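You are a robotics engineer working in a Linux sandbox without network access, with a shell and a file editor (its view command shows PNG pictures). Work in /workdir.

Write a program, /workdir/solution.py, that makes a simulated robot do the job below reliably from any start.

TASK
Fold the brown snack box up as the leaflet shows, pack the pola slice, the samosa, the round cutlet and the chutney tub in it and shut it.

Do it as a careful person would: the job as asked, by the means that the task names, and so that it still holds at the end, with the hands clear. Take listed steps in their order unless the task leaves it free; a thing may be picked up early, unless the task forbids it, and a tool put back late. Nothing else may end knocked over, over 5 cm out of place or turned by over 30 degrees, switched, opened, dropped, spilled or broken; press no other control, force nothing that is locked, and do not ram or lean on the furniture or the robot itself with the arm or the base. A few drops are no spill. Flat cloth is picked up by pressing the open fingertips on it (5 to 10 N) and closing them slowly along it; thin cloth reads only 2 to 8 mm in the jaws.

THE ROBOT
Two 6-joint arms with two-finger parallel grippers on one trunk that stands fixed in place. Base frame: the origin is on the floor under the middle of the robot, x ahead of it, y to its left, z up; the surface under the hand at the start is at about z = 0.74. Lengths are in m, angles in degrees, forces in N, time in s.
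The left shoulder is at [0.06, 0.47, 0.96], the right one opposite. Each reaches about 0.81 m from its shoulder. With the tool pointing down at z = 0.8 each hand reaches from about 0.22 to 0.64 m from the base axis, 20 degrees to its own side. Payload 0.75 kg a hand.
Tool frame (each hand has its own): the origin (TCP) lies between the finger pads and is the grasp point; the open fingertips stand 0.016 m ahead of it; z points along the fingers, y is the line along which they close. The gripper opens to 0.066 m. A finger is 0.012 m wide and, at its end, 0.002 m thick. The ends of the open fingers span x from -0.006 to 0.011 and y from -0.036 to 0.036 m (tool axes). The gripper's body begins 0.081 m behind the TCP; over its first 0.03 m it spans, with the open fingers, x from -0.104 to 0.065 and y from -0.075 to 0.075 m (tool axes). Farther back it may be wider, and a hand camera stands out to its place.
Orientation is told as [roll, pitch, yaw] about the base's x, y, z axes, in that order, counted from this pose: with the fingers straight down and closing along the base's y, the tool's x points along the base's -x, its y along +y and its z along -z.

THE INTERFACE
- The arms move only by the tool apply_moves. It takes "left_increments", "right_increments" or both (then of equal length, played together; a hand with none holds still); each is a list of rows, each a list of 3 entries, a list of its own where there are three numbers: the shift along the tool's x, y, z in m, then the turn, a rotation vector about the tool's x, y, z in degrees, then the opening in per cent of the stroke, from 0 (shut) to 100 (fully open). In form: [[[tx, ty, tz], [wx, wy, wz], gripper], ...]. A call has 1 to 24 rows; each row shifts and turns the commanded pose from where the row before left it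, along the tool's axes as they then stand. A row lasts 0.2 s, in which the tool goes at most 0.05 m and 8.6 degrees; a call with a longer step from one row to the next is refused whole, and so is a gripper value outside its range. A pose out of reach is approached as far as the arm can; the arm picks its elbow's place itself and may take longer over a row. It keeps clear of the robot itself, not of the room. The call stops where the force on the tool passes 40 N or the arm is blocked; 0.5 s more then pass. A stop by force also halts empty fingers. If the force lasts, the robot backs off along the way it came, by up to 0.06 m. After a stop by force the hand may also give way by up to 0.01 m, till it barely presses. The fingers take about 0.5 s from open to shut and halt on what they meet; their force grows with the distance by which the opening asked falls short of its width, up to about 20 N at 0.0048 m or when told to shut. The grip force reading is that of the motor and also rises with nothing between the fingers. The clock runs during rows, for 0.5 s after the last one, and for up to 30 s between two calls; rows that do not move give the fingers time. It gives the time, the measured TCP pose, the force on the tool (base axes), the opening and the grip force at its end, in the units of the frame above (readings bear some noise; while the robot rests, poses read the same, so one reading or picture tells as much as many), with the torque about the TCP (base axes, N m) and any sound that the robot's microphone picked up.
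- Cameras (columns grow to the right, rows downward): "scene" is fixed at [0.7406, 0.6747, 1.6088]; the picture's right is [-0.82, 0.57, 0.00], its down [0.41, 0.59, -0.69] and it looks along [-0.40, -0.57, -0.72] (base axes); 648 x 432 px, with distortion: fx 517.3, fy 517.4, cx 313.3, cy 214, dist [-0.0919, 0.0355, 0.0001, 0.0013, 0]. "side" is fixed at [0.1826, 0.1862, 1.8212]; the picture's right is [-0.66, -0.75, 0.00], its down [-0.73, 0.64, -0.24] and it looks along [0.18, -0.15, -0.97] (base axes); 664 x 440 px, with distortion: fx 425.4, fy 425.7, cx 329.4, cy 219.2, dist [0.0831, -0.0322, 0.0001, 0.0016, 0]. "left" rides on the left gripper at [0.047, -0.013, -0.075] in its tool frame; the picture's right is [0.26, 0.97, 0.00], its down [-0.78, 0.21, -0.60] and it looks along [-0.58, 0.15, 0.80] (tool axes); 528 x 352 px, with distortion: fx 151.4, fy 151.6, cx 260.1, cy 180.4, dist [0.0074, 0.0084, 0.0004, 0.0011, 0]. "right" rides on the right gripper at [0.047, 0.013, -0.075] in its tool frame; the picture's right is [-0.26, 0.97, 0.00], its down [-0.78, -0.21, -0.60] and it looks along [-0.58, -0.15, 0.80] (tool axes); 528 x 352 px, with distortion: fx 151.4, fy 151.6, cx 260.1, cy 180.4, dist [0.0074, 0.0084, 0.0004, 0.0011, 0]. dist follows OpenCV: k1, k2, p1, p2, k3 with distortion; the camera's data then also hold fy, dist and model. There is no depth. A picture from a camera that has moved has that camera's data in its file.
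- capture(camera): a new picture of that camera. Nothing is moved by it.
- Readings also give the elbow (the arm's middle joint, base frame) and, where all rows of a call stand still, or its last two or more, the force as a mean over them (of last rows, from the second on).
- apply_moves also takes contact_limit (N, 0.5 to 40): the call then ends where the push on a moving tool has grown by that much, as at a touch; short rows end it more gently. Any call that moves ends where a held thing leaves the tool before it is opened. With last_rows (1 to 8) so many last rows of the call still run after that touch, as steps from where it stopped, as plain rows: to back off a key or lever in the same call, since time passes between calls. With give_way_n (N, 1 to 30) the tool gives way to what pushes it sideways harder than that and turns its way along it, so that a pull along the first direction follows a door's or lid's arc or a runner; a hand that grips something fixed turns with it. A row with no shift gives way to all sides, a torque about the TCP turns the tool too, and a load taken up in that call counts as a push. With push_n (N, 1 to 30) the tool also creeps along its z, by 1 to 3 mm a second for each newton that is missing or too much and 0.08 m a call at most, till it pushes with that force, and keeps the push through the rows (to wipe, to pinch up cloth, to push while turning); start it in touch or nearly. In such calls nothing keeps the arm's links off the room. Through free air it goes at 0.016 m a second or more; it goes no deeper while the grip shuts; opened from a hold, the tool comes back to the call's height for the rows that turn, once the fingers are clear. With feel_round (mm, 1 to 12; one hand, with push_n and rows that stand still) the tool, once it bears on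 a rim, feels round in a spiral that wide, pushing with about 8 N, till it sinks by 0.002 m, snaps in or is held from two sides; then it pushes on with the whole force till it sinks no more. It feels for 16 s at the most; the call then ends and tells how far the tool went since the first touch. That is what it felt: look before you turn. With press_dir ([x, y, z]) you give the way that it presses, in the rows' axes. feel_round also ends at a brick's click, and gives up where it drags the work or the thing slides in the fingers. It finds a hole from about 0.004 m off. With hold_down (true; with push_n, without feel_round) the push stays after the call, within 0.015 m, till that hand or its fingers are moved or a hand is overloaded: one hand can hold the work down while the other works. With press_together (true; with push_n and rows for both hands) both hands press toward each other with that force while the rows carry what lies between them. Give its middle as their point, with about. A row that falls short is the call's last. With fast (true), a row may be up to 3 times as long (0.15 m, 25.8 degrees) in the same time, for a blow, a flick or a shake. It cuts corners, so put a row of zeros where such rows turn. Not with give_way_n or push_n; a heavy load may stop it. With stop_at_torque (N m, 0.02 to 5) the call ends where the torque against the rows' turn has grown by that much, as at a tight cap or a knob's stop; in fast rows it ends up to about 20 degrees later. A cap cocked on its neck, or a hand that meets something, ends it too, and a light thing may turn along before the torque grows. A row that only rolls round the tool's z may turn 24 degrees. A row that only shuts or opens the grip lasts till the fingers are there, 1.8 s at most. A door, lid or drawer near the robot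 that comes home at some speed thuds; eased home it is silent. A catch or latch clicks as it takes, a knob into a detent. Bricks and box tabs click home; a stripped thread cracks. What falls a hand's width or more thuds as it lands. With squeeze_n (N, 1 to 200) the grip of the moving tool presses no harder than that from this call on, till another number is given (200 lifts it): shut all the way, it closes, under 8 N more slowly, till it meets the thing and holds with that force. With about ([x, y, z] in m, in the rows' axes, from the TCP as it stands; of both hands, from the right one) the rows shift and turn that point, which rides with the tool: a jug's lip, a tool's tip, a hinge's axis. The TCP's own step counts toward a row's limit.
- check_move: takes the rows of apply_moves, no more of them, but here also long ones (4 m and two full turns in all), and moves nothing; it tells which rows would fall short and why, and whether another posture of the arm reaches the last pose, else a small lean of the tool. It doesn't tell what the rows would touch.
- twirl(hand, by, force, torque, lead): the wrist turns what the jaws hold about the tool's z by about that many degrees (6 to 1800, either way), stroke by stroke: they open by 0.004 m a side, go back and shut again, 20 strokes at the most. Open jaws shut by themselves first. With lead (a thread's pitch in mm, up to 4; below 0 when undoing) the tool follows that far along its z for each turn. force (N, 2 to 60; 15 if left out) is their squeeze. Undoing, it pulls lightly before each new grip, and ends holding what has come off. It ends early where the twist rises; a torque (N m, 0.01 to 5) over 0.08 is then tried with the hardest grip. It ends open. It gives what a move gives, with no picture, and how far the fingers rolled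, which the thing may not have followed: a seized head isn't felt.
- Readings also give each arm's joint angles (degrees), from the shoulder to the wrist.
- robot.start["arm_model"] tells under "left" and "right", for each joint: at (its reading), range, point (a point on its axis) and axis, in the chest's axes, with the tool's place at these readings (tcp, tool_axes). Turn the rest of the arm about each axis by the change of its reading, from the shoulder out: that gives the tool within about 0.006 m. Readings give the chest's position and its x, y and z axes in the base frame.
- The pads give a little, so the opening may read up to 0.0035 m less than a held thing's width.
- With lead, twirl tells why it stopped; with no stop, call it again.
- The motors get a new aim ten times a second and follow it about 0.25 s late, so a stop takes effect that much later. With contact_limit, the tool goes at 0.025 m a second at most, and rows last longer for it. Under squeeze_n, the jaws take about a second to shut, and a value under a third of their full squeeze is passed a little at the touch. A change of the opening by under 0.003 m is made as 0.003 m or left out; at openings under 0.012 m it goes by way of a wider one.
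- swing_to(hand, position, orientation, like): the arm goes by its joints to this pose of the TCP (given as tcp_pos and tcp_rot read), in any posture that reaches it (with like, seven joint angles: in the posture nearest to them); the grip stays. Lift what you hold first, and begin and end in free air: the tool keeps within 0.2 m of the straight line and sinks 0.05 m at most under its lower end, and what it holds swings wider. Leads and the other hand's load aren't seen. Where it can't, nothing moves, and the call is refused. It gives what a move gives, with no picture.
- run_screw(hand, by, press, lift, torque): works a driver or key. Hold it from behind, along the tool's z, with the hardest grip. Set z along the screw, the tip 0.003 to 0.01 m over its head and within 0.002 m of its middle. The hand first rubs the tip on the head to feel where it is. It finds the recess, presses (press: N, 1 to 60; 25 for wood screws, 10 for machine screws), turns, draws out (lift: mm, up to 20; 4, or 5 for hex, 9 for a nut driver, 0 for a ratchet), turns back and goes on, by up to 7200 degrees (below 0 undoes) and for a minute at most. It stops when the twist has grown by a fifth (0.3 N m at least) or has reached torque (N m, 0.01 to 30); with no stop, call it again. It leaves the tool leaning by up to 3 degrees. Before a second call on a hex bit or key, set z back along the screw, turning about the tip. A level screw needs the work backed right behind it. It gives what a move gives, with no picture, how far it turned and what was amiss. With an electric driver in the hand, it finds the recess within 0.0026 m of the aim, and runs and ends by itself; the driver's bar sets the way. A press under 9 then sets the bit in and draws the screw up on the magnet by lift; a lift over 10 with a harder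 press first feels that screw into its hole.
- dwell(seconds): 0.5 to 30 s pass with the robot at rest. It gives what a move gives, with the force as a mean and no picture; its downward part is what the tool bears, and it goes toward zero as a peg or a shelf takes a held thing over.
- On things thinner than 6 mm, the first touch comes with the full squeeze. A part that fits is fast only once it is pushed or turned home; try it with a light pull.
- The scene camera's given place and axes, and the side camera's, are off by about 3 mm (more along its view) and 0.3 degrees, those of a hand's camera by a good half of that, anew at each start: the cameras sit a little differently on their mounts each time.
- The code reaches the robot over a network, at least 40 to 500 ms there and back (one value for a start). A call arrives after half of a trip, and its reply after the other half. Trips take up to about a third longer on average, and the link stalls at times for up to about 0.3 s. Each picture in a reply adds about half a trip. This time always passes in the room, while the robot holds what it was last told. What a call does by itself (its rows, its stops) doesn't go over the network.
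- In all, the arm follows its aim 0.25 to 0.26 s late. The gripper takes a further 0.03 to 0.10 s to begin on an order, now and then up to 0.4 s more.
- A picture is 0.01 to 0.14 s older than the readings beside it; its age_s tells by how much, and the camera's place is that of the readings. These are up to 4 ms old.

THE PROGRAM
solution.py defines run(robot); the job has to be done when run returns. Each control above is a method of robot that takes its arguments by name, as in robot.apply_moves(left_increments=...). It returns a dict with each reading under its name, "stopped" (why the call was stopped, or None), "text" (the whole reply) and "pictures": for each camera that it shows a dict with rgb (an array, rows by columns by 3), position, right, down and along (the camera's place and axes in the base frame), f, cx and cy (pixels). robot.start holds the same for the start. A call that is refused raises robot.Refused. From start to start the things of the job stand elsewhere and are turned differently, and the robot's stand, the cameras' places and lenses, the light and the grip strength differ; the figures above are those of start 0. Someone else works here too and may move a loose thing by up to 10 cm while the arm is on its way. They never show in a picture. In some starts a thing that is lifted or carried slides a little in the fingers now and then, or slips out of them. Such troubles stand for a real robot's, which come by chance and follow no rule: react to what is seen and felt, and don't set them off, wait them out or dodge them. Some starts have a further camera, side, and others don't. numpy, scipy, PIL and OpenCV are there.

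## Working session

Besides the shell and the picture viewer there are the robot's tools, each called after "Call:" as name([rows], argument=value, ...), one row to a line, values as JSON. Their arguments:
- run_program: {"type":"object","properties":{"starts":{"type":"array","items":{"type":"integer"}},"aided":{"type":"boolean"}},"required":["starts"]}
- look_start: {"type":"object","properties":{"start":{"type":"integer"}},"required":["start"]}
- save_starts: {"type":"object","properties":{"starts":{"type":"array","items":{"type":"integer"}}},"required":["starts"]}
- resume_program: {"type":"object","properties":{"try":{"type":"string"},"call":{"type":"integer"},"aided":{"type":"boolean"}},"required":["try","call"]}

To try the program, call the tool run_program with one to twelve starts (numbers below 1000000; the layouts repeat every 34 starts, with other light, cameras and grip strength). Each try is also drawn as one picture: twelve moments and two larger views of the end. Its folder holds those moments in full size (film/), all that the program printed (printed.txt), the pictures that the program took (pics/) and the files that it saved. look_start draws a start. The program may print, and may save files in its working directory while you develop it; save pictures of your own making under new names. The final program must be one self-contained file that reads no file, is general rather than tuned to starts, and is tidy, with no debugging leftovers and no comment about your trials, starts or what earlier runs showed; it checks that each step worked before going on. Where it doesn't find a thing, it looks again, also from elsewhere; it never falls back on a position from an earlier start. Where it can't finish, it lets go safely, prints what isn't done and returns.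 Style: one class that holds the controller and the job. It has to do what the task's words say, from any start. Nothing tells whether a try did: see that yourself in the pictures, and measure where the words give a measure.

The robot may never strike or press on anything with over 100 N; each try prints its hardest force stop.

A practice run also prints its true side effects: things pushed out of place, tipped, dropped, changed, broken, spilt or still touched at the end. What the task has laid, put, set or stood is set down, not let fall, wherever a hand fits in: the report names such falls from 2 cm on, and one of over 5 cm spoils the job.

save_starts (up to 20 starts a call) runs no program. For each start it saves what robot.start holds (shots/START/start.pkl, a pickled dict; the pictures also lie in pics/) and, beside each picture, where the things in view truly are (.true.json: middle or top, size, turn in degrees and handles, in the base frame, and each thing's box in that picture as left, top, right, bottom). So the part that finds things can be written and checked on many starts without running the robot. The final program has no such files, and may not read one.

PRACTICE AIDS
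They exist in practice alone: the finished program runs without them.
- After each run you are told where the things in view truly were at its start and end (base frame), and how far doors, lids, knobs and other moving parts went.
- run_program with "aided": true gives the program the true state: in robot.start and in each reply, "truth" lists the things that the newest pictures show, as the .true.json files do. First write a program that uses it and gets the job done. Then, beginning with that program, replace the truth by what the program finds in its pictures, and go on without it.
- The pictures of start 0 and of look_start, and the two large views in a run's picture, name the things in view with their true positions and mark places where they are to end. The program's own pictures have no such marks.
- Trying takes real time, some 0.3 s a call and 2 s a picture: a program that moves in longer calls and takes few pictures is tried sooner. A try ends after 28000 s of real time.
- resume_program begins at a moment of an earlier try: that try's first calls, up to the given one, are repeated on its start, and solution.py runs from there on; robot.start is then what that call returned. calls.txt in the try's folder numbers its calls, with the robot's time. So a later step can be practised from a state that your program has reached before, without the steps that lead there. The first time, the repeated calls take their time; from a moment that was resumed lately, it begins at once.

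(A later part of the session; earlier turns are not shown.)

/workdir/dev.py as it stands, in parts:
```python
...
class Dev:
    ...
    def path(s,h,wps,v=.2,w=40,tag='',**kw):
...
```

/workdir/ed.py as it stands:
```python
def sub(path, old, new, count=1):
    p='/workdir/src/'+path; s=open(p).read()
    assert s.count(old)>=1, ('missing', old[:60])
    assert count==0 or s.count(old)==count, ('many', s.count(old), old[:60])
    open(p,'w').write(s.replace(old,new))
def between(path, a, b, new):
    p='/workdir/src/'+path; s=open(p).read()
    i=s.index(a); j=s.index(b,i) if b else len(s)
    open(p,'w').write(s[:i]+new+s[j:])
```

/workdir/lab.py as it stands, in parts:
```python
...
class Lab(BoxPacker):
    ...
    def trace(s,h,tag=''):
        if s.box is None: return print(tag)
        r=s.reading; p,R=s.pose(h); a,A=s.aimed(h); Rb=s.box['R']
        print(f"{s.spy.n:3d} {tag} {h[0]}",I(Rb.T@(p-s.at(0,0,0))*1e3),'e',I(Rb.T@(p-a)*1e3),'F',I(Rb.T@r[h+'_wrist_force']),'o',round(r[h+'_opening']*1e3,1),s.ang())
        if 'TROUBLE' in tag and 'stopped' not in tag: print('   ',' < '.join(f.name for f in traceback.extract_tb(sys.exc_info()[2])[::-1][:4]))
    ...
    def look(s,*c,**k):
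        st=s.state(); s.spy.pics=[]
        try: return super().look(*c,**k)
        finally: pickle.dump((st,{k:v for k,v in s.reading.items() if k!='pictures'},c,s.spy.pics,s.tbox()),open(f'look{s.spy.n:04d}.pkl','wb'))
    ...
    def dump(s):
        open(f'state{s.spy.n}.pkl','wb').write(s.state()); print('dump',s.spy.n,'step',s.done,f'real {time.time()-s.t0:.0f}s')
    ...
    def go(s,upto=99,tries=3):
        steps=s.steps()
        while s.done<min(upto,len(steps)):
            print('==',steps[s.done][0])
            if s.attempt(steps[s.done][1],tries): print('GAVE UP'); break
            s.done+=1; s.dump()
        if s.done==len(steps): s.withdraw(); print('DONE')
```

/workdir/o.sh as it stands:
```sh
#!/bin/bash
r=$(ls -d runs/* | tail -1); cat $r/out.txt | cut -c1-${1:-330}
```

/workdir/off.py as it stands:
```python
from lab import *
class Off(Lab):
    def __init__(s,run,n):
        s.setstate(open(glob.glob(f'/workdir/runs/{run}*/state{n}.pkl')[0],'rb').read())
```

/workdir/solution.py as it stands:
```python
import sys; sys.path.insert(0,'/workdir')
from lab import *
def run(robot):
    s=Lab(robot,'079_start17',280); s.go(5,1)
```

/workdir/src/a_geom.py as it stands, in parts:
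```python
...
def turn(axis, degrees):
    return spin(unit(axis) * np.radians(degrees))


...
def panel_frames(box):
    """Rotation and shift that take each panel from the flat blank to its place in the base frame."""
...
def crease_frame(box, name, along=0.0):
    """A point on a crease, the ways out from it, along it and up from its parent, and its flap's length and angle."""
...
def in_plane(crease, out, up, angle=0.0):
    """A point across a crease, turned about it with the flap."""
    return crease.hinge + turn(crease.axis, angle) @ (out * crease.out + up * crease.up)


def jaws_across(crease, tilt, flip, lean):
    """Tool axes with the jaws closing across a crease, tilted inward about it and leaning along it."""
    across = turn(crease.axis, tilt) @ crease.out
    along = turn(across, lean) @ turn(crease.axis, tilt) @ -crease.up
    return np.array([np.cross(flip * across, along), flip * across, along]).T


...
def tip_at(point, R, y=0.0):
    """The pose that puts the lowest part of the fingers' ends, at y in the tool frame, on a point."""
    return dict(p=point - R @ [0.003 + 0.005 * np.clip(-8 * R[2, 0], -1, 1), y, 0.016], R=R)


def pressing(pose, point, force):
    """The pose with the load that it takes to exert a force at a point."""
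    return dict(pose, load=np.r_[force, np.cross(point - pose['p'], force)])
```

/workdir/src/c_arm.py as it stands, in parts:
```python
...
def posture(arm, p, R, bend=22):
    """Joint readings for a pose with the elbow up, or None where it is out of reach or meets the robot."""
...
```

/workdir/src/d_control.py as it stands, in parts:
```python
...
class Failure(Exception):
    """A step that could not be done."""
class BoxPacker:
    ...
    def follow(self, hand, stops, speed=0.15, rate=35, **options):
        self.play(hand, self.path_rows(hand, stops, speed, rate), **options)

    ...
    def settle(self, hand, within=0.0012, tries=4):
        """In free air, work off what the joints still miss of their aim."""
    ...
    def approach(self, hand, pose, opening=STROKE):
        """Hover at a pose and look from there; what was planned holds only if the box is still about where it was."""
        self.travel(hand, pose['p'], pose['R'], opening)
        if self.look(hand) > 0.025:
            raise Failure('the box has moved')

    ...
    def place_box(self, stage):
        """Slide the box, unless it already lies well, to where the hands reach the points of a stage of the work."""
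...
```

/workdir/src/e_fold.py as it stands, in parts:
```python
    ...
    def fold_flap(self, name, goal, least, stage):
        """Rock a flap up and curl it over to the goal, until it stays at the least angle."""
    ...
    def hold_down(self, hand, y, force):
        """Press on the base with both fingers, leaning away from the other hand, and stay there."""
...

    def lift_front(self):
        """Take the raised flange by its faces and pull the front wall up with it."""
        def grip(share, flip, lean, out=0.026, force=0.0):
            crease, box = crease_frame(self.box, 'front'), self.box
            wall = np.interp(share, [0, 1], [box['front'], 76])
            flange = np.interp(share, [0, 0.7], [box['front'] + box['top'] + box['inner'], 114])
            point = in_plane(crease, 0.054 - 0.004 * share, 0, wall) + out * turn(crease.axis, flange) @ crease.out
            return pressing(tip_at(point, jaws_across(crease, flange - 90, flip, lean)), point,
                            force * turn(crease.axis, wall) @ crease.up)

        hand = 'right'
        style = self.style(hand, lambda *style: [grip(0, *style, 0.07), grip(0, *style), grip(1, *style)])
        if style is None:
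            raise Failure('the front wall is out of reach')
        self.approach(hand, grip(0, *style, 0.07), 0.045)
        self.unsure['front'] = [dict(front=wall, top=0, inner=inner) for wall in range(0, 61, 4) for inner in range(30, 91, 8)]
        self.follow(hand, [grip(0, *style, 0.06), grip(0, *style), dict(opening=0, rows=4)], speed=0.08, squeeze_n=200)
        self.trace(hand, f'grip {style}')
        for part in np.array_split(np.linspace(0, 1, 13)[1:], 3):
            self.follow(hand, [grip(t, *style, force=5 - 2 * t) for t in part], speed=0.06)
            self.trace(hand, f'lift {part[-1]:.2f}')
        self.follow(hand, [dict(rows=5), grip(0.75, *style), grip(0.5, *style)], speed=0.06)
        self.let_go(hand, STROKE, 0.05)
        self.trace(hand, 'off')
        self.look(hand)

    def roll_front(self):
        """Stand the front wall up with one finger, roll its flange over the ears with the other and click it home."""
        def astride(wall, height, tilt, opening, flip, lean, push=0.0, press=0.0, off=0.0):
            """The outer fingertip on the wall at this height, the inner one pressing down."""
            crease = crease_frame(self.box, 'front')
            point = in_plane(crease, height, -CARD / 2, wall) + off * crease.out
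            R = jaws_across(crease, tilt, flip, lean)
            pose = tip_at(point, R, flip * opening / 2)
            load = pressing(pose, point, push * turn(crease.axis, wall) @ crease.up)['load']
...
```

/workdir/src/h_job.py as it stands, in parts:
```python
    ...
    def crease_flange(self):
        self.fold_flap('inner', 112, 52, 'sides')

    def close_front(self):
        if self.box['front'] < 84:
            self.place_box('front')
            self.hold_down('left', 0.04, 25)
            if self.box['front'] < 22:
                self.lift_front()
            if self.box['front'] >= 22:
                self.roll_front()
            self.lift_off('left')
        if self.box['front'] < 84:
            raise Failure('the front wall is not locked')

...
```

```bash
cd /workdir; sed -n '/clamp/,$p' runs/069_start0/out.txt | cut -c1-150 | head -50; echo ------; grep -n -B12 -A45 "clamp" runs/035_start3/out.txt | cut -c1-190 | head -90
```

```text
382 clamp r 3,-145,46 e 0,2,1 F 5,7,0 o 3.5 front=46 inner=17
383 lower 0.33 r 3,-145,45 e 0,3,5 F -5,-4,6 o 5.5 front=41 top=9 inner=32
384 lower 0.67 r 3,-146,40 e 0,1,7 F -6,-8,9 o 7.4 front=30 top=14 inner=55
385 lower 1.00 r 3,-149,29 e 0,-4,4 F -8,-12,7 o 5.9 front=13 top=32 inner=66
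387 off r 1,-160,101 e -2,-1,-1 F 0,1,-1 o 65.9 front=24 top=15 inner=47
390 FIT 308 0.79 d -1,1 0.5 front=27/24 top=49/15! inner=6/47!
393 FIT 75 0.65 d 0,2 -0.0 top=49/15! inner=6/47!
397 roll (70, 0.036, 0, 0.066, 2, 0) r 8,-86,53 e 5,-3,2 F -4,-10,2 o 65.9 front=72
398 roll (91, 0.036, -10, 0.066, 4, 0) r 5,-74,55 e 2,-1,-4 F 6,2,-2 o 65.9 front=90 nfe=91 ffe=90
399 roll (91, 0.038, -30, 0.066, 4, 0) r 5,-83,65 e 2,-1,-5 F 6,0,-3 o 65.9 
400 roll (91, 0.038, -30, 0.046, 4, 0) r 6,-94,61 e 3,-4,-4 F 4,-3,0 o 52.6 front=80 top=8 inner=69 nfe=89 ffe=89 T=377,81,1
401 roll (91, 0.036, -15, 0.042, 4, 2) r 6,-91,55 e 3,-5,-3 F -4,-13,3 o 47.2 front=78 top=11 inner=85 T=377,81,0
402 roll (91, 0.034, 0, 0.036, 4, 3) r 6,-86,50 e 3,-2,-2 F -2,-11,2 o 44.9 front=83 inner=95
403 roll (91, 0.026, 0, 0.03, 4, 3) r 6,-87,43 e 3,1,0 F 5,2,8 o 42.9 top=15 inner=100
404 roll (91, 0.018, 0, 0.026, 3, 1) r 6,-87,40 e 3,3,5 F 3,1,10 o 41.7 inner=103 ns=85
405 roll (91, 0.018, 0, 0.016, 3, 2) r 6,-87,40 e 3,7,5 F 9,12,0 o 41.7 
406 roll (91, 0.018, 0, 0.011, 2, 3) r 6,-88,40 e 3,9,5 F 7,11,0 o 41.3 front=82
407 shut r 5,-88,40 e 2,9,5 F 6,8,0 o 41.3 ns=86 T=376,80,0
408 drag 12 r 5,-89,40 e 2,8,4 F 5,10,3 o 41.3 front=80 top=16
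409 drag 20 r 5,-90,38 e 2,7,3 F 10,16,7 o 41.0 top=17 inner=105 ns=87
410 drag 27 r -1,-92,28 e -4,5,-8 F 6,14,7 o 36.3 front=82 top=19 inner=112 ns=89 fs=90 T=374,77,-1
411 drag 33 r -2,-93,24 e -5,4,-11 F 4,11,9 o 34.3 front=84 top=15 inner=119 T=373,76,-1
412 drag 39 r -5,-95,18 e -8,2,-18 F 5,11,13 o 30.0 front=87 top=18 inner=124 T=371,74,-1
   !! 414 apply_moves stopped in row 12 (right hand): the force on the tool passed its limit at 40 N (the readin []
414 TROUBLE the right arm was stopped l -9,38,22 e 0,0,0 F -1,1,3 o 40.2 front=85 top=17 inner=119 back=4 T=367,70,-4 tilt=4
426 FIT 379 0.81 d -1,0 -0.4 front=44/48 top=45/15! inner=45/71!
430 FIT 315 0.73 d -1,1 -0.3 top=45/15! inner=45/71!
432 hold l 0,48,17 e 0,1,-1 F -2,2,26 o 40.6 front=48 top=15 inner=71 back=0 ns=83 fs=88 T=366,103,0 tilt=0
435 FIT 88 0.77 d -1,1 -0.5 top=44/15! inner=45/71!
440 roll (70, 0.036, 0, 0.066, 2, 0) r 5,-82,53 e 2,0,2 F -5,-11,1 o 65.9 front=76
441 roll (91, 0.036, -10, 0.066, 4, 0) r 3,-73,54 e 0,0,-5 F 6,3,-3 o 65.9 front=90 nfe=91 ffe=90
442 roll (91, 0.038, -30, 0.066, 4, 0) r 3,-82,63 e 0,0,-7 F 4,1,-5 o 65.9 
443 roll (91, 0.038, -30, 0.046, 4, 0) r 5,-90,61 e 2,0,-4 F 6,3,-4 o 47.2 nfe=92 ffe=95 T=368,104,0
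444 roll (91, 0.036, -15, 0.042, 4, 2) r 4,-85,60 e 1,1,1 F -3,-9,4 o 42.5 top=17 inner=82 ffe=93
445 roll (91, 0.034, 0, 0.036, 4, 3) r 4,-84,54 e 1,0,2 F -3,-9,5 o 36.3 top=21 inner=98 ffe=95
446 roll (91, 0.026, 0, 0.03, 4, 3) r 4,-86,51 e 1,1,7 F 0,-4,5 o 31.2 inner=106 ffe=94
447 roll (91, 0.018, 0, 0.026, 3, 1) r 4,-88,49 e 1,2,13 F -3,-8,16 o 27.7 top=23 inner=111
448 roll (91, 0.018, 0, 0.016, 3, 2) r 5,-91,47 e 2,4,11 F 0,-2,8 o 22.6 top=28 inner=116 ns=85 nfe=91 ffe=92
449 roll (91, 0.018, 0, 0.011, 2, 3) r 5,-94,47 e 2,4,12 F 2,2,8 o 17.5 top=32 inner=121 ns=86 nfe=90 ffe=90
450 shut r 5,-94,47 e 2,3,11 F 0,1,7 o 16.0 inner=125
451 drag 12 r 5,-95,46 e 2,2,10 F 0,-1,12 o 14.8 top=35 ns=87
452 drag 20 r 5,-97,41 e 2,1,5 F 0,1,16 o 11.3 top=48 inner=124
453 drag 27 r 4,-98,31 e 1,-1,-4 F 3,5,14 o 8.6 top=60 inner=120
454 drag 33 r 3,-98,27 e 0,-1,-8 F 4,9,15 o 9.0 
455 drag 39 r 1,-99,22 e -2,-1,-14 F 6,14,15 o 9.0 top=61 inner=119 ns=88
457 off r 5,-100,108 e 2,-3,-2 F -1,0,-2 o 30.4 front=52 top=33 inner=74 ns=84 nfe=88 T=367,103,0
460 FIT 284 0.79 d -1,1 -0.4 front=49/52 top=54/33! inner=54/74!
461 TROUBLE the front wall is not locked l -2,94,93 e -2,-1,-1 F 4,-3,-3 o 40.2 
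    close_front < attempt
GAVE UP
------
1-312 around (-1, 10) r 6,-129,57 e 1,0,0 F 1,0,-2 o 65.9 0 T[0.377, 0.117] 0 front=40.0 top=7.8 inner=34.8 ns=80.3 fs=78.0 nfe=75.9 ffe=77.0 nbe=75.4 fbe=76.3
2:313 clamp r 4,-144,46 e -1,2,-1 F 4,7,0 o 3.2 9 T[0.377, 0.117] 0 front=44.5 top=8.7 inner=11.1 ns=78.6 fs=77.9 nfe=75.9 ffe=77.0 nbe=75.3 fbe=76.3
3-314 lower 0.17 r 3,-145,46 e -2,3,2 F -4,-5,4 o 4.0 12 T[0.377, 0.117] 0 front=42.3 top=12.8 inner=17.7 ns=78.6 fs=77.9 nfe=75.9 ffe=77.0 nbe=75.3 fbe=76.3
4-315 lower 0.33 r 3,-143,47 e -2,5,6 F -5,-5,6 o 3.6 33 T[0.377, 0.117] 0 front=42.2 top=21.3 inner=17.0 ns=78.6 fs=77.9 nfe=75.9 ffe=77.0 nbe=75.3 fbe=76.3
5-316 lower 0.50 r 3,-140,49 e -2,8,10 F -5,-4,10 o 3.2 33 T[0.377, 0.117] 0 front=43.3 top=31.9 inner=12.1 ns=78.6 fs=77.9 nfe=75.9 ffe=77.0 nbe=75.3 fbe=76.3
6-317 lower 0.67 r 3,-142,44 e -2,5,9 F -6,-7,9 o 3.4 33 T[0.377, 0.117] 0 front=34.4 top=50.9 inner=10.1 ns=78.6 fs=77.9 nfe=75.9 ffe=77.0 nbe=75.3 fbe=76.3
7-318 lower 0.83 r 3,-145,35 e -2,1,5 F -7,-8,7 o 3.0 33 T[0.377, 0.117] 0 front=21.8 top=73.7 inner=8.0 ns=78.6 fs=77.9 nfe=75.9 ffe=77.0 nbe=75.3 fbe=76.3
8-319 lower 1.00 r 3,-144,30 e -2,0,4 F -7,-10,7 o 2.8 33 T[0.377, 0.117] 0 front=15.0 top=88.8 inner=7.6 ns=78.6 fs=77.9 nfe=75.9 ffe=77.0 nbe=75.3 fbe=76.3
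9-320 dwell r 3,-144,30 e -2,0,4 F -7,-8,7 o 2.5 33 T[0.377, 0.117] 0 front=14.7 top=89.2 inner=7.5 ns=78.6 fs=77.8 nfe=75.9 ffe=77.0 nbe=75.3 fbe=76.3
10-321 back r 3,-141,43 e -2,-1,-1 F 2,5,1 o 2.2 33 T[0.377, 0.117] 0 front=30.9 top=66.2 inner=7.5 ns=78.6 fs=77.8 nfe=75.9 ffe=77.0 nbe=75.3 fbe=76.3
11-323 off r -7,-131,104 e -1,-2,-3 F -1,-1,-3 o 66.0 0 T[0.377, 0.117] 0 front=30.9 top=49.5 inner=23.3 ns=78.6 fs=77.8 nfe=75.9 ffe=77.0 nbe=75.3 fbe=76.3
12-324 fit41 64 0.83 d [4.4 3.2] 0.9 front=30/31 top=49/50 inner=25/23 ns=79/79 nfe=76/76 nbe=75/75 fs=80/78 ffe=78/77 fbe=74/76
13-dump 324
```

View /workdir/runs/080_start17/film.png

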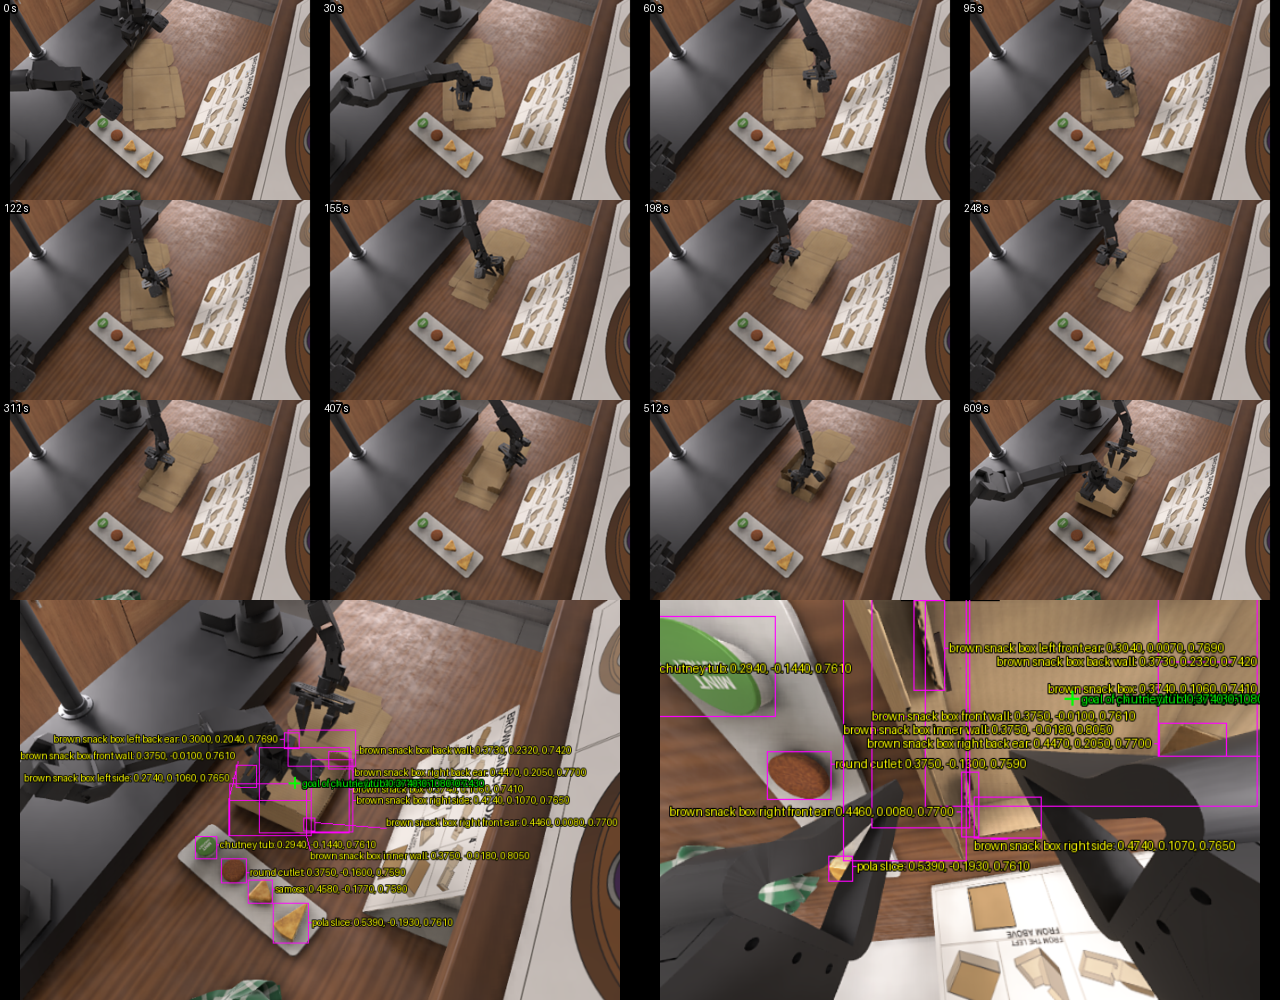

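```bash
cd /workdir; grep -l "'top'" runs/*/solution.py | head -20; for r in $(ls -d runs/0[0-4]*); do n=$(grep -cE "top=([3-9][0-9])" $r/out.txt 2>/dev/null); [ "${n:-0}" -gt 0 ] && echo $r $n; done; cat exp1.py | head -40
```

```text
runs/025_start3/solution.py
runs/030_start3/solution.py
runs/030_start3 1
runs/031_start3 5
runs/032_start3 22
runs/033_start3 21
runs/035_start3 8
runs/036_start3 12
runs/037_start3 13
runs/038_start3 10
runs/039_start3 7
runs/040_start3 9
runs/041_start3 2
runs/042_start3 20
runs/043_start3 33
runs/045_start3 26
runs/046_start3 26
runs/047_start3 18
runs/048_start3 18
runs/049_start3 33
from lab import *
def trial(s,name,lean,goal,sq,press,L=0,sqs=(),inset=.004,top=14,ts_=(6,8,10,12,14,16,20,26,34,42)):
    hand='left'
    def fs(): return s.spy.T[TN[name]]['now']
    way=s.flap_way(name)
    if way is None: print(name,'no way'); return False
    along,style,most=way; style=(style[0],style[1] if lean is None else lean); crease=crease_frame(s.box,name,along); edge=crease.length
    try: s.approach(hand,tip_at(in_plane(crease,edge-.029,.066),jaws_across(crease,0,*style)))
    except Failure as f: print(f); return True
    (flip,lean),crease=style,crease_frame(s.box,name,along)
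    def pose(tilt,opening,force,inner=-inset,outward=0.,L=0):
        point=in_plane(crease,inner,CARD/2)
        return pressing(tip_at(point,jaws_across(crease,tilt,flip,lean),-flip*opening/2),point+outward*crease.out,-force*Z-L*crease.out)
    def M(): return np.dot(s.reading['left_ft_torque'],crease.axis)
    def rt():
        y=s.pose(hand)[1][:,1]*flip; return np.degrees(np.arctan2(y[2],y@crease.out))
    def st():
        r=s.reading; return f"F{r['left_wrist_force'][2]:.0f} L{np.dot(r['left_wrist_force'],crease.out):.0f} M{M():.2f} o{r['left_opening']*1e3:.1f} g{r['left_grasp_force']:.0f} a{fs():.1f} t{rt():.1f}"
    wide=min(STROKE,edge+inset+.01); inn=-inset-.005; t0=goal
    start=pose(t0,wide,0,inn); out=[]
    try:
        s.follow(hand,[dict(start,p=start['p']+.006*Z,opening=wide)],speed=.08); s.settle(hand)
        s.follow(hand,[start,dict(pose(t0,wide,7,inn,.02),rows=2),dict(opening=edge+inset,rows=3),dict(load=pose(t0,edge+inset,press,-inset,.008)['load'],rows=4)],speed=.03)
        force=press
        s.follow(hand,[dict(opening=edge-.012,rows=4),dict(load=pose(t0,edge+inset,press,-inset,.008,L)['load'],rows=2)],squeeze_n=8); out.append(st()); p0=np.array(s.spy.T['']['centre']) if '' in s.spy.T else 0
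        w=s.reading['left_opening']+.002; aa=[]; t=t0
        for t in (ts_ if w>edge-.003 else []):
            if t>min(top,most): break
            s.follow(hand,[dict(rows=1)]*(t==9)+[pose(t,w,force,L=L)],rate=25,squeeze_n=sq); aa.append(f'{rt():.0f}:{fs():.0f}/{s.reading["left_opening"]*1e3:.0f}')
            if fs()<t-6: break
        out.append(' '.join(aa))
        for q in sqs:
            if fs()<4: break
            s.follow(hand,[dict(rows=3)],squeeze_n=q); out.append(f"g{s.reading['left_grasp_force']:.0f} o{s.reading['left_opening']*1e3:.1f} a{fs():.1f}")
        if t>20: s.unhook(pose,t,s.reading['left_opening']+.002)
        else: s.follow(hand,[dict(load=np.zeros(6),rows=2),dict(p=s.aimed(hand)[0]+.03*Z)]); s.follow(hand,[dict(opening=STROKE,rows=2)],squeeze_n=200)
        out.append(f'a{fs():.1f} moved {I((s.spy.T[""]["centre"]-p0)[:2]*1e3)}')
    except Failure as f: out.append(str(f)); s.recover()
    print(name,style,(goal,sq,press,L),' | '.join(out)); fs()>2 and (s.may_be(name,0,45), s.look(hand))
    return True
```

```bash
cd /workdir; cat runs/025_start3/solution.py | head -30; cut -c1-200 runs/025_start3/out.txt | head -40; cat runs/030_start3/solution.py | head -20;  cut -c1-160 runs/030_start3/out.txt | head -30
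```

```text
import sys; sys.path.insert(0,'/workdir')
from ex import *
def run(robot):
    s=Lab(robot,'024_start3',182)
    n='far front ear'; s.turn_ear('left',n,138); s.look(['left'],{n:(0,110)}); s.dump()
    for i in range(5):
        st=s.flap_style('left','top',0); s.inspect('left','top',0,st,(0,0))
        ang=s.box['top']+s.box['inner']
        if ang>50: break
        b=s.box; s.box=dict(b,top=ang,inner=0); s.rock('left','top',0,st); s.box=b
    s.dump()
    s.shift_box('left','near side',.0,.385,.13,3); s.look(['left']); s.dump()
184 grip (1, 12) l 99,-145,41 e -1,-3,1 F 1,-1,5 o 1.9 33 T[0.39, 0.202] 1 tilt1 ns=69.1 fs=84.3 nfe=69.5 nbe=70.1 fbe=71.1
186 ear l 70,-66,44 e -1,0,1 F -2,1,2 o 1.9 33 T[0.393, 0.202] 1 ns=69.1 fs=87.5 nfe=69.5 ffe=137.4 nbe=70.1 fbe=71.1
190 fit20 86 0.71 d [3.8 0.7] 0.4 ns=69/69 nfe=69/70 nbe=70/70 fs=72/70 ffe=79/78 fbe=71/71
   scan far front ear 78.0 10.0 5.0 true 78.1
dump 190
192 fit21 108 0.81 d [4.  1.1] 0.2 ns=69/69 nfe=70/70 nbe=70/70 fs=69/70 ffe=77/78 fbe=71/71
198 touch l 4,-175,18 e 1,1,-1 F -3,4,5 o 56.2 5 T[0.395, 0.201] 1 ns=69.1 fs=69.4 nfe=69.4 ffe=78.0 nbe=70.1 fbe=71.0
199 pinch l 4,-174,18 e 1,1,-1 F 2,-5,29 o 55.8 16 T[0.395, 0.201] 1 ns=69.1 fs=69.4 nfe=69.4 ffe=78.0 nbe=70.1 fbe=71.0
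200 rock 8 l 4,-171,23 e 1,3,-1 F 4,-7,19 o 55.3 15 T[0.395, 0.201] 1 top=6.6 inner=6.6 ns=69.1 fs=69.4 nfe=69.4 ffe=78.0 nbe=70.1 fbe=71.0
201 rock 20 l 2,-166,27 e -1,3,-2 F 5,-8,18 o 49.0 15 T[0.395, 0.204] 0 top=10.8 inner=12.7 ns=69.1 fs=69.4 nfe=69.3 ffe=77.9 nbe=70.1 fbe=70.9
202 rock 31 l 1,-159,30 e -2,2,-1 F 6,-8,19 o 48.4 14 T[0.397, 0.207] -1 top=10.8 inner=24.6 ns=69.1 fs=69.4 nfe=69.3 ffe=77.9 nbe=69.7 fbe=70.8
203 rock 42 l 1,-153,32 e -2,2,-1 F 5,-7,24 o 46.9 13 T[0.397, 0.207] -1 top=7.4 inner=39.9 ns=69.1 fs=69.4 nfe=69.3 ffe=77.9 nbe=69.7 fbe=70.8
205 off 44 l 4,-140,48 e 1,2,1 F 3,-3,-3 o 65.8 0 T[0.397, 0.212] -1 inner=15.0 ns=69.0 fs=69.4 nfe=69.3 ffe=77.9 nbe=69.7 fbe=70.8
207 fit22 90 0.75 d [3.1 1.7] 0.7 inner=15/15 ns=69/69 nfe=67/69 nbe=70/70 fs=70/69 ffe=77/78 fbe=71/71
213 touch l 4,-175,18 e 1,0,0 F -2,2,8 o 55.3 6 T[0.397, 0.209] -1 inner=15.0 ns=69.0 fs=69.3 nfe=69.2 ffe=77.8 nbe=69.7 fbe=70.8
214 pinch l 4,-175,18 e 1,0,1 F -1,1,23 o 55.2 12 T[0.397, 0.209] -1 inner=15.1 ns=69.0 fs=69.3 nfe=69.2 ffe=77.8 nbe=69.7 fbe=70.8
215 rock 8 l 3,-173,22 e 0,1,0 F 2,-4,5 o 41.5 10 T[0.396, 0.215] -1 top=3.3 inner=24.6 ns=69.0 fs=69.3 nfe=69.0 ffe=77.6 nbe=69.7 fbe=70.7
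216 rock 20 l 0,-166,27 e -3,-3,2 F 3,-6,7 o 38.6 12 T[0.397, 0.218] -2 top=5.1 inner=34.8 ns=69.0 fs=69.3 nfe=69.0 ffe=77.6 nbe=69.5 fbe=70.7
217 rock 31 l 1,-160,30 e -2,-3,3 F 2,-4,10 o 38.2 13 T[0.397, 0.219] -2 top=7.6 inner=43.7 ns=69.0 fs=69.3 nfe=69.0 ffe=77.6 nbe=69.5 fbe=70.7
218 rock 42 l 1,-155,32 e -2,-3,4 F 1,-3,16 o 37.4 12 T[0.397, 0.219] -2 top=5.7 inner=57.3 ns=69.0 fs=69.3 nfe=69.0 ffe=77.6 nbe=69.5 fbe=70.7
220 off 59 l 2,-138,45 e -1,0,2 F 3,-3,-3 o 65.5 0 T[0.397, 0.229] -2 inner=25.8 ns=69.0 fs=69.3 nfe=69.0 ffe=77.6 nbe=69.5 fbe=70.6
   reseed
222 fit23 90 0.78 d [3.5 2. ] 0.1 inner=26/26 ns=69/69 nfe=69/69 nbe=69/70 fs=71/69 ffe=77/78 fbe=71/71
226 touch l 4,-173,17 e 1,1,0 F 2,-2,14 o 51.4 1 T[0.397, 0.227] -2 inner=25.8 ns=69.0 fs=69.3 nfe=69.0 ffe=77.6 nbe=69.5 fbe=70.6
227 pinch l 4,-173,17 e 1,1,0 F -1,0,26 o 50.8 12 T[0.397, 0.227] -2 inner=25.8 ns=69.0 fs=69.2 nfe=69.0 ffe=77.6 nbe=69.5 fbe=70.6
228 rock 8 l 4,-171,22 e 1,0,0 F 1,-4,6 o 37.0 8 T[0.397, 0.232] -2 top=2.5 inner=37.7 ns=69.0 fs=69.2 nfe=68.9 ffe=77.5 nbe=69.4 fbe=70.5
229 rock 20 l 2,-164,27 e -1,-3,2 F 3,-5,10 o 33.5 11 T[0.398, 0.235] -3 top=3.2 inner=50.0 ns=69.0 fs=69.2 nfe=68.9 ffe=77.5 nbe=69.4 fbe=70.5
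230 rock 31 l 2,-158,32 e -1,-3,6 F 1,-4,13 o 28.9 11 T[0.398, 0.235] -3 top=5.7 inner=63.2 ns=69.0 fs=69.2 nfe=68.9 ffe=77.5 nbe=69.4 fbe=70.5
231 rock 42 l 3,-152,32 e 0,-3,7 F -2,2,24 o 27.6 13 T[0.398, 0.235] -3 top=1.7 inner=79.8 ns=69.0 fs=69.2 nfe=68.9 ffe=77.5 nbe=69.4 fbe=70.5
233 off 70 l 5,-133,40 e 2,2,0 F 2,-2,-3 o 58.1 0 T[0.398, 0.248] -3 inner=39.0 ns=68.9 fs=69.2 nfe=68.8 ffe=77.4 nbe=69.3 fbe=70.4
   reseed
235 fit24 90 0.78 d [3.5 2.5] 0.1 inner=40/39 ns=69/69 nfe=69/69 nbe=69/69 fs=68/69 ffe=77/77 fbe=70/70
240 touch l 5,-172,17 e 2,-1,0 F -2,3,9 o 44.4 2 T[0.398, 0.246] -3 inner=38.9 ns=68.9 fs=69.2 nfe=68.8 ffe=77.4 nbe=69.3 fbe=70.4
241 pinch l 7,-159,18 e 4,11,1 F -4,7,30 o 13.4 12 T[0.399, 0.242] -3 top=8.2 inner=70.8 ns=68.9 fs=69.2 nfe=68.8 ffe=77.4 nbe=69.3 fbe=70.4
242 rock 8 l 2,-153,20 e -1,0,0 F 4,-4,6 o 7.6 7 T[0.397, 0.249] -4 top=16.7 inner=75.1 ns=68.9 fs=69.2 nfe=68.7 ffe=77.3 nbe=69.3 fbe=70.4
243 rock 20 l 1,-148,20 e -2,-1,1 F 4,-6,7 o 5.8 12 T[0.396, 0.25] -4 top=20.5 inner=87.5 ns=68.9 fs=69.2 nfe=68.7 ffe=77.3 nbe=69.3 fbe=70.4
244 rock 31 l 0,-145,20 e -3,-2,1 F 3,-4,6 o 2.4 13 T[0.396, 0.252] -4 top=16.1 inner=102.2 ns=68.9 fs=69.2 nfe=68.7 ffe=77.3 nbe=69.3 fbe=70.4
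245 rock 42 l 1,-142,18 e -2,-3,2 F 2,-3,17 o 2.2 11 T[0.396, 0.252] -4 top=18.6 inner=110.6 ns=68.9 fs=69.2 nfe=68.7 ffe=77.3 nbe=69.2 fbe=70.4
246 back l 1,-155,20 e -2,-4,2 F -4,3,10 o 2.3 12 T[0.396, 0.252] -4 top=4.5 inner=79.8 ns=68.9 fs=69.2 nfe=68.7 ffe=77.3 nbe=69.2 fbe=70.4
248 off 130 l 1,-155,38 e -2,-2,0 F 0,0,-2 o 32.4 1 T[0.396, 0.253] -4 top=6.2 inner=58.0 ns=68.9 fs=69.2 nfe=68.7 ffe=77.3 nbe=69.2 fbe=70.4
import sys; sys.path.insert(0,'/workdir')
from ex import *
def run(robot):
    s=Lab(robot,'029_start3',183)
    for n,a in (('far side',-.02),('near side',.02)):
        s.sweep('left',n,a,157); s.look(['left'],{n:(60,110)})
    s.lift_off('right'); s.travel('right',np.array([.3,-.3,.95]),yawR(0)); s.dump()
    for n in ('near back ear','far back ear','near front ear','far front ear'):
        s.turn_ear('left',n,135); s.look(['left'],{n:(30,110)})
    s.dump()
    for i in range(5):
        st=s.flap_style('left','top',0); s.inspect('left','top',0,st,(0,0))
        ang=s.box['top']+s.box['inner']
        if ang>50: break
        b=s.box; s.box=dict(b,top=ang,inner=0); s.rock('left','top',0,st); s.box=b
    s.dump()
    s.shift_box('left','near side',.0,.385,.12,0); s.look(['left']); s.dump()
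    s.hold_down('left',0,.04,25); s.travel('right',s.at(0,-.2,.14),yawR(0)); s.look(['right']); s.dump()
    s.lift_front('right'); s.look(['right']); s.dump()
    s.roll_front('right'); s.look(['right']); s.dump()
189 sweep 157 l 45,16,38 e 6,-1,6 F 1,1,11 o 50.3 1 T[0.394, 0.202] -1 ns=81.6 fs=139.9 ffe=-7.9 fbe=-8.2
190 off l 93,17,82 e 1,0,-1 F -1,-1,-1 o 50.0 0 T[0.394, 0.202] -1 ns=81.6 fs=82.1
191 fit27 57 0.85 d [6.7 2.9] -0.9 ns=82/82 fs=85/82
   scan far side 84.0 26.0 13.0 true 82.1
196 sweep 157 l -42,18,37 e -2,1,4 F -9,6,18 o 51.2 4 T[0.394, 0.201] -1 ns=149.1 fs=82.1 nfe=-29.6 nbe=-30.0
197 off l -91,16,84 e 1,-1,1 F 0,0,-3 o 50.0 0 T[0.394, 0.201] -1 ns=86.8 fs=82.1 nfe=-10.8 nbe=-11.1
198 fit28 84 0.75 d [4.4 2.8] -0.1 ns=88/87 nfe=-11/-11 nbe=-11/-11 fs=81/82
   scan near side 87.0 23.0 14.0 true 86.8
dump 200
203 grip (-1, 0) l -109,148,39 e -1,3,-2 F 1,-1,3 o 1.8 34 T[0.393, 0.201] -1 ns=86.7 fs=82.1 nfe=-10.8 nbe=-11.4
205 ear l -62,65,40 e 2,1,-2 F 3,-2,1 o 2.0 32 T[0.39, 0.204] -2 ns=88.7 fs=82.0 nfe=-10.8 nbe=134.0
209 fit29 125 0.83 d [4.9 1.1] 0.4 ns=87/87 nfe=-11/-11 nbe=77/76 fs=82/82
   scan near back ear 78.0 6.0 4.0 true 76.3
211 grip (-1, 0) l 100,141,41 e 1,1,0 F 0,1,2 o 1.8 33 T[0.39, 0.202] -2 ns=86.9 fs=86.8 nfe=-10.8 nbe=76.2
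213 ear l 68,68,41 e 0,0,-1 F -4,2,5 o 2.0 33 T[0.391, 0.203] -2 ns=86.9 fs=89.1 nfe=-10.8 nbe=76.2 fbe=135.6
217 fit30 66 0.86 d [3.5 1.9] -0.6 ns=87/87 nfe=-11/-11 nbe=76/76 fs=84/82 fbe=79/77
   scan far back ear 78.0 8.0 4.0 true 77.2
219 grip (1, 0) l -105,-144,39 e 3,1,-1 F -1,1,4 o 1.8 33 T[0.392, 0.203] -1 ns=86.9 fs=82.2 nfe=-10.7 nbe=76.2 fbe=77.2
221 ear l -63,-61,42 e 1,2,-1 F 2,-3,0 o 1.9 33 T[0.391, 0.21] -1 ns=88.7 fs=82.2 nfe=133.5 nbe=76.2 fbe=77.1
225 fit31 102 0.62 d [4.  1.5] -0.0 ns=87/87 nfe=70/76 nbe=74/76 fs=82/82 fbe=77/77
   scan near front ear 75.0 6.0 4.0 true 76.0
   off near front ear 70.32589158868859 76.0
227 grip (1, 6) l 101,-143,42 e 2,0,1 F 0,0,4 o 1.8 33 T[0.394, 0.209] 0 ns=87.2 fs=86.7 nfe=75.9 nbe=76.2 fbe=77.1
229 ear l 66,-66,42 e -1,0,0 F 0,-1,2 o 2.0 33 T[0.393, 0.211] 0 ns=87.2 fs=89.6 nfe=75.9 ffe=135.6 nbe=76.2 fbe=77.1
233 fit32 79 0.69 d [3.8 1.1] -0.2 ns=87/87 nfe=76/76 nbe=76/76 fs=85/82 ffe=75/77 fbe=77/77
   scan far front ear 75.0 5.0 4.0 true 77.1
dump 233
235 fit33 95 0.78 d [3.8 1.2] -0.3 ns=89/87 nfe=76/76 nbe=76/76 fs=83/82 ffe=76/77 fbe=77/77
238 touch l 2,-176,17 e -1,0,0 F -1,2,10 o 56.8 5 T[0.393, 0.21] 0 ns=87.2 fs=82.4 nfe=75.8 ffe=77.0 nbe=76.1 fbe=77.0
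239 pinch l 3,-176,17 e 0,0,0 F -2,3,33 o 56.6 13 T[0.393, 0.209] 0 ns=87.2 fs=82.4 nfe=75.8 ffe=77.0 nbe=76.1 fbe=77.0
```

```bash
cd /workdir; cat > /tmp/e.py <<'EOF'
from ed import *
between('e_fold.py','    def lift_front(self):','    def roll_front(self):','''    def crease_front(self):
        """Lift the front wall by the edge of its flange with one fingertip, and bend the flange over its top."""
        def stroke(wall, top, inner, flip, lean, force=0.0, off=0.0, up=0.0):
            crease, frames = crease_frame(self.box, 'front'), panel_frames(dict(self.box, front=wall, top=top, inner=inner))
            (R, t), slope = frames['inner'], wall + top + inner
            edge = t + R @ [0, -0.2025, -CARD / 2]
            down = -turn(crease.axis, max(70, slope)) @ crease.out
            point = edge + reach * down + off * crease.out + up * Z
            tool = jaws_across(crease, np.interp(slope, [100, 190], [-20, 0]), flip, lean)
            opening = np.interp(wall, [30, 90], [STROKE, 0.03])
            along = np.interp(slope, [60, 110], [-2.0, 2.5]) * (force > 0)
            return dict(pressing(tip_at(point, tool, flip * opening / 2), point, force * R[:, 2] - along * R[:, 1]),
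                        opening=opening)

        def way(*style):
            wall, inner = self.box['front'], self.box['top'] + self.box['inner']
            return ([stroke(wall, 0, inner, *style, 0, 0.012, up) for up in (0.07, 0.02, 0)]
                    + [stroke(wall, 0, inner, *style), dict(stroke(wall, 0, inner + 5, *style, 1.5), rows=3)]
                    + [stroke(angle, 5, inner + 6, *style, 3) for angle in np.linspace(wall, 90, 10)[1:]]
                    + [stroke(91, top, inner + 10, *style, 7) for top in np.linspace(10, 80, 8)])

        hand = 'right'
        reach = np.clip(0.0465 * np.sin(np.radians(self.box['front'] + self.box['inner'])) - 0.002, 0.006, 0.014)
        style = self.style(hand, way)
        if style is None:
            raise Failure('the front wall is out of reach')
        self.approach(hand, way(*style)[0])
        stops = way(*style)
        self.unsure['front'] = [dict(front=wall, top=top, inner=18) for wall in range(0, 66, 4) for top in range(0, 61, 10)]
        self.follow(hand, stops[1:3], speed=0.08)
        self.settle(hand)
        self.trace(hand, f'under {style} {reach * 1000:.0f}')
        for stop in stops[3:]:
            self.follow(hand, [stop], speed=0.06)
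            self.trace(hand, 'sweep')
        self.follow(hand, [dict(rows=10)])
        self.trace(hand, 'dwell')
        self.follow(hand, [dict(stop, load=np.zeros(6)) for stop in stops[-3:-7:-1]]
                    + [stroke(wall, 45, 18, *style) for wall in (75, 60, 45)]
                    + [stroke(45, 45, 18, *style, 0, 0.015), stroke(45, 45, 18, *style, 0, 0.015, 0.04)], speed=0.1)
        self.trace(hand, 'off')
        self.look(hand)

''')
sub('h_job.py',"self.fold_flap('inner', 112, 52, 'sides')","self.fold_flap('inner', 112, 12, 'sides')")
sub('h_job.py',"self.lift_front()","self.crease_front()")
EOF
python3 /tmp/e.py && cat > solution.py <<'EOF'
import sys; sys.path.insert(0,'/workdir')
from lab import *
def run(robot):
    s=Lab(robot,'079_start17',237); s.go(4,1)
    s.place_box('front'); s.hold_down('left',.04,25); s.dump()
    s.crease_front(); s.dump()
EOF
```

```text
(no output)
```

Call:
resume_program(try="runs/079_start17", call=237, aided=true)

```text
start 17: the program crashed; ended at 497 s after 29 calls; force stops 0; side effects: snack box is still touched; picture: runs/081_start17/film.png
truly, at the start (base frame, m): brown snack box middle [0.393, 0.122, 0.741], turned 32.0 degrees; pola slice middle [0.539, -0.193, 0.761], turned -101.0 degrees; brown snack box inside top [0.392, 0.124, 0.743], turned 32.0 degrees; samosa middle [0.458, -0.177, 0.759], turned -101.0 degrees; round cutlet middle [0.375, -0.16, 0.759], turned 79.0 degrees; chutney tub middle [0.294, -0.144, 0.761], turned -101.0 degrees; small white board middle [0.416, -0.169, 0.745], turned -101.0 degrees; brown snack box left front ear middle [0.358, -0.05, 0.741], turned to -0.0 degrees (shut 90.0, open 0.0); brown snack box left side middle [0.291,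 0.058, 0.741], turned to 0.0 degrees (shut 90.0, open 0.0); brown snack box back wall middle [0.327, 0.229, 0.741], turned to -0.0 degrees (shut 90.0, open 0.0); brown snack box left back ear middle [0.225, 0.165, 0.741], turned to 0.0 degrees (shut 90.0, open 0.0); brown snack box inner wall middle [0.488, -0.031, 0.741], turned to 0.0 degrees (shut 90.0, open 0.0); brown snack box wall top middle [0.474, -0.008, 0.741], turned to -0.0 degrees (shut 90.0, open 0.0); brown snack box front wall middle [0.46, 0.015, 0.741], turned to -0.0 degrees (shut 90.0, open 0.0); brown snack box right side middle [0.496, 0.186, 0.741], turned to 0.0 degrees (shut 90.0, open 0.0); brown snack box right back ear middle [0.429, 0.292, 0.741], turned to 0.0 degrees (shut 90.0, open 0.0)
truly, at the end (base frame, m): brown snack box middle [0.374, 0.14, 0.741], turned 0.0 degrees; pola slice middle [0.539, -0.193, 0.761], turned -101.0 degrees; brown snack box inside top [0.374, 0.142, 0.743], turned 0.0 degrees; samosa middle [0.458, -0.177, 0.759], turned -101.0 degrees; round cutlet middle [0.375, -0.16, 0.759], turned 79.0 degrees; chutney tub middle [0.294, -0.144, 0.761], turned -101.0 degrees; brown snack box back wall middle [0.374, 0.266, 0.741], turned to 0.1 degrees (shut 90.0, open 0.0); brown snack box left back ear middle [0.301, 0.238, 0.769], turned to 90.8 degrees (shut 90.0, open 0.0); brown snack box right back ear middle [0.448, 0.238, 0.77], turned to 90.6 degrees (shut 90.0, open 0.0); brown snack box right side middle [0.474, 0.14, 0.765], turned to 80.5 degrees (shut 90.0, open 0.0); brown snack box left side middle [0.274, 0.14, 0.765], turned to 82.1 degrees (shut 90.0, open 0.0); brown snack box right front ear middle [0.446, 0.041, 0.77], turned to 87.7 degrees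 (shut 90.0, open 0.0); brown snack box left front ear middle [0.303, 0.041, 0.769], turned to 87.6 degrees (shut 90.0, open 0.0); brown snack box front wall middle [0.374, 0.014, 0.742], turned to 0.2 degrees (shut 90.0, open 0.0); brown snack box lid middle [0.374, 0.386, 0.741], turned to -0.1 degrees (shut 90.0, open 0.0); brown snack box wall top middle [0.374, -0.013, 0.742], turned to -0.7 degrees (shut 90.0, open 0.0)
truly, parts that move: brown snack box left front ear turns from 90 (shut) to 0 (open) degrees: -0 at the start, -14.4 to 153.9 on the way, 87.6 at the end; brown snack box left side turns from 90 (shut) to 0 (open) degrees: 0 at the start, 0 to 143 on the way, 82.1 at the end; brown snack box back wall turns from 90 (shut) to 0 (open) degrees: -0 at the start, -0.3 to 0.3 on the way, 0.1 at the end; brown snack box left back ear turns from 90 (shut) to 0 (open) degrees: 0 at the start, -14.7 to 158.6 on the way, 90.8 at the end; brown snack box inner wall turns from 90 (shut) to 0 (open) degrees: 0 at the start, -0.4 to 39 on the way, 14.6 at the end; brown snack box wall top turns from 90 (shut) to 0 (open) degrees: -0 at the start, -0.7 to 5 on the way, -0.7 at the end; brown snack box front wall turns from 90 (shut) to 0 (open) degrees: -0 at the start, -0.2 to 0.7 on the way, 0.2 at the end; brown snack box right side turns from 90 (shut) to 0 (open) degrees: 0 at the start, 0 to 139.3 on the way, 80.5 at the end
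Traceback (most recent call last):
  File "solution.py", line 6, in run
    s.crease_front(); s.dump()
    ~~~~~~~~~~~~~~^^
  File "ALL", line 1354, in crease_front
lab.Failure: the front wall is out of reach
```

```bash
cd /workdir; ./o.sh 150 | head -60; tail -3 runs/081*/printed.txt
```

```text
== creasing the front wall
240 FIT 106 0.75 d -1,-2 0.5 
246 touch 0.0 (-1, 0) 42 -3.2 l 4,-179,17 e 1,-1,0 F 1,-2,18 o 51.8 ns=82 nbe=91 T=411,248,-2
247 pinch -2.8 l 4,-179,17 e 1,-1,-1 F 1,-12,22 o 51.7 
248 rock l 3,-153,29 e 0,8,-4 F 1,-8,22 o 42.8 top=5 inner=39 T=414,259,-3
250 off l 3,-178,84 e 0,0,0 F 1,1,-3 o 65.7 top=-1 inner=15 T=414,260,-3
253 FIT 296 0.81 d -1,-1 -0.3 inner=13/15
dump 253 step 4 real 20s
253 place front 370,145 0.041 now 0.224 l 4,-189,84 e 0,0,0 F 1,1,-3 o 65.7 
255 FIT 77 0.69 d -2,1 -0.3 
256 grip near side 0 (-1, 0) l -96,-2,38 e 1,1,-1 F 1,0,2 o 2.4 ns=88 T=415,260,-3
259 FIT 73 0.66 d -2,1 -0.0 
264 FIT 357 0.78 d -2,0 0.2 
266 hold l 1,48,16 e 1,1,-1 F -1,2,20 o 40.5 ns=82 T=374,140,0
dump 266 step 4 real 38s
    ~~~~~~~~~~~~~~^^
  File "ALL", line 1354, in crease_front
lab.Failure: the front wall is out of reach
```

```bash
cd /workdir; cat > t17.py <<'EOF'
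from off import *
s=Off('081',266); arm=s.arms['right']
crease=crease_frame(s.box,'front')
for name,pt,op in (('edge',(0.1,0.002),.066),('up',(0.0,0.09),.03),('end',(-0.04,0.05),.03),('roll',(0.0015,0.04),.04)):
    print(name)
    for tilt in (10,0,-10,-20,-30,-40):
        row=[]
        for lean in (0,10,20,30,40):
            best=None
            for flip in (1,-1):
              for sg in (1,-1):
                P=tip_at(in_plane(crease,*pt),jaws_across(crease,tilt,flip,sg*lean),flip*op/2)
                q=posture(arm,P['p'],P['R'],5)
                if q is not None: best=max(best or (0,0),(round(np.degrees(q[2])),round(np.degrees(q[4]))))
            row.append(str(best))
        print(tilt,*[r.ljust(10) for r in row])
print(s.table_edge, s.box['p'])
EOF
python3 t17.py
```

```text
edge
10 (48, 79)   (57, 70)   (66, 63)   (72, 58)   (76, 57)  
0 (64, 64)   (71, 55)   (77, 49)   (82, 46)   (85, 47)  
-10 (75, 51)   (82, 41)   (87, 35)   (91, 33)   (93, 37)  
-20 (85, 39)   (91, 28)   (96, 20)   (99, 21)   (101, 29) 
-30 (93, 32)   (99, 18)   (77, 59)   (107, 14)  None      
-40 (99, 31)   (104, 19)  (81, 58)   (69, 72)   None      
up
10 None       None       None       None       (42, 78)  
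0 None       (24, 88)   (41, 75)   (51, 68)   (57, 65)  
-10 (40, 76)   (51, 66)   (59, 58)   (65, 53)   (69, 52)  
-20 (58, 59)   (66, 49)   (72, 42)   (76, 39)   (79, 41)  
-30 (71, 46)   (77, 34)   (83, 26)   (86, 25)   (87, 31)  
-40 (81, 36)   (86, 24)   (91, 12)   (94, 13)   (94, 25)  
end
10 None       None       None       None       None      
0 None       None       None       None       None      
-10 None       None       (41, 63)   (48, 57)   (52, 56)  
-20 (42, 62)   (52, 52)   (59, 44)   (63, 41)   (65, 43)  
-30 (59, 46)   (66, 35)   (71, 28)   (74, 26)   (75, 33)  
-40 (70, 35)   (76, 22)   (81, 11)   (83, 14)   (83, 26)  
roll
10 None       None       None       None       None      
0 None       None       (42, 70)   (50, 64)   (56, 61)  
-10 (42, 70)   (52, 60)   (60, 52)   (65, 49)   (68, 49)  
-20 (59, 54)   (67, 44)   (73, 36)   (76, 34)   (78, 38)  
-30 (72, 41)   (78, 29)   (83, 20)   (86, 21)   (86, 29)  
-40 (81, 32)   (86, 20)   (62, 61)   (93, 12)   (93, 26)  
0.17 [0.3695 0.1438 0.7415]
```

```bash
cd /workdir; cat > /tmp/e.py <<'EOF'
from ed import *
sub('e_fold.py',"jaws_across(crease, np.interp(slope, [100, 190], [-20, 0]), flip, lean)","jaws_across(crease, -20, flip, lean)")
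EOF
python3 /tmp/e.py && cat > solution.py <<'EOF'
import sys; sys.path.insert(0,'/workdir')
from lab import *
def run(robot):
    s=Lab(robot,'081_start17',266)
    s.crease_front(); s.dump()
EOF
```

```text
(no output)
```

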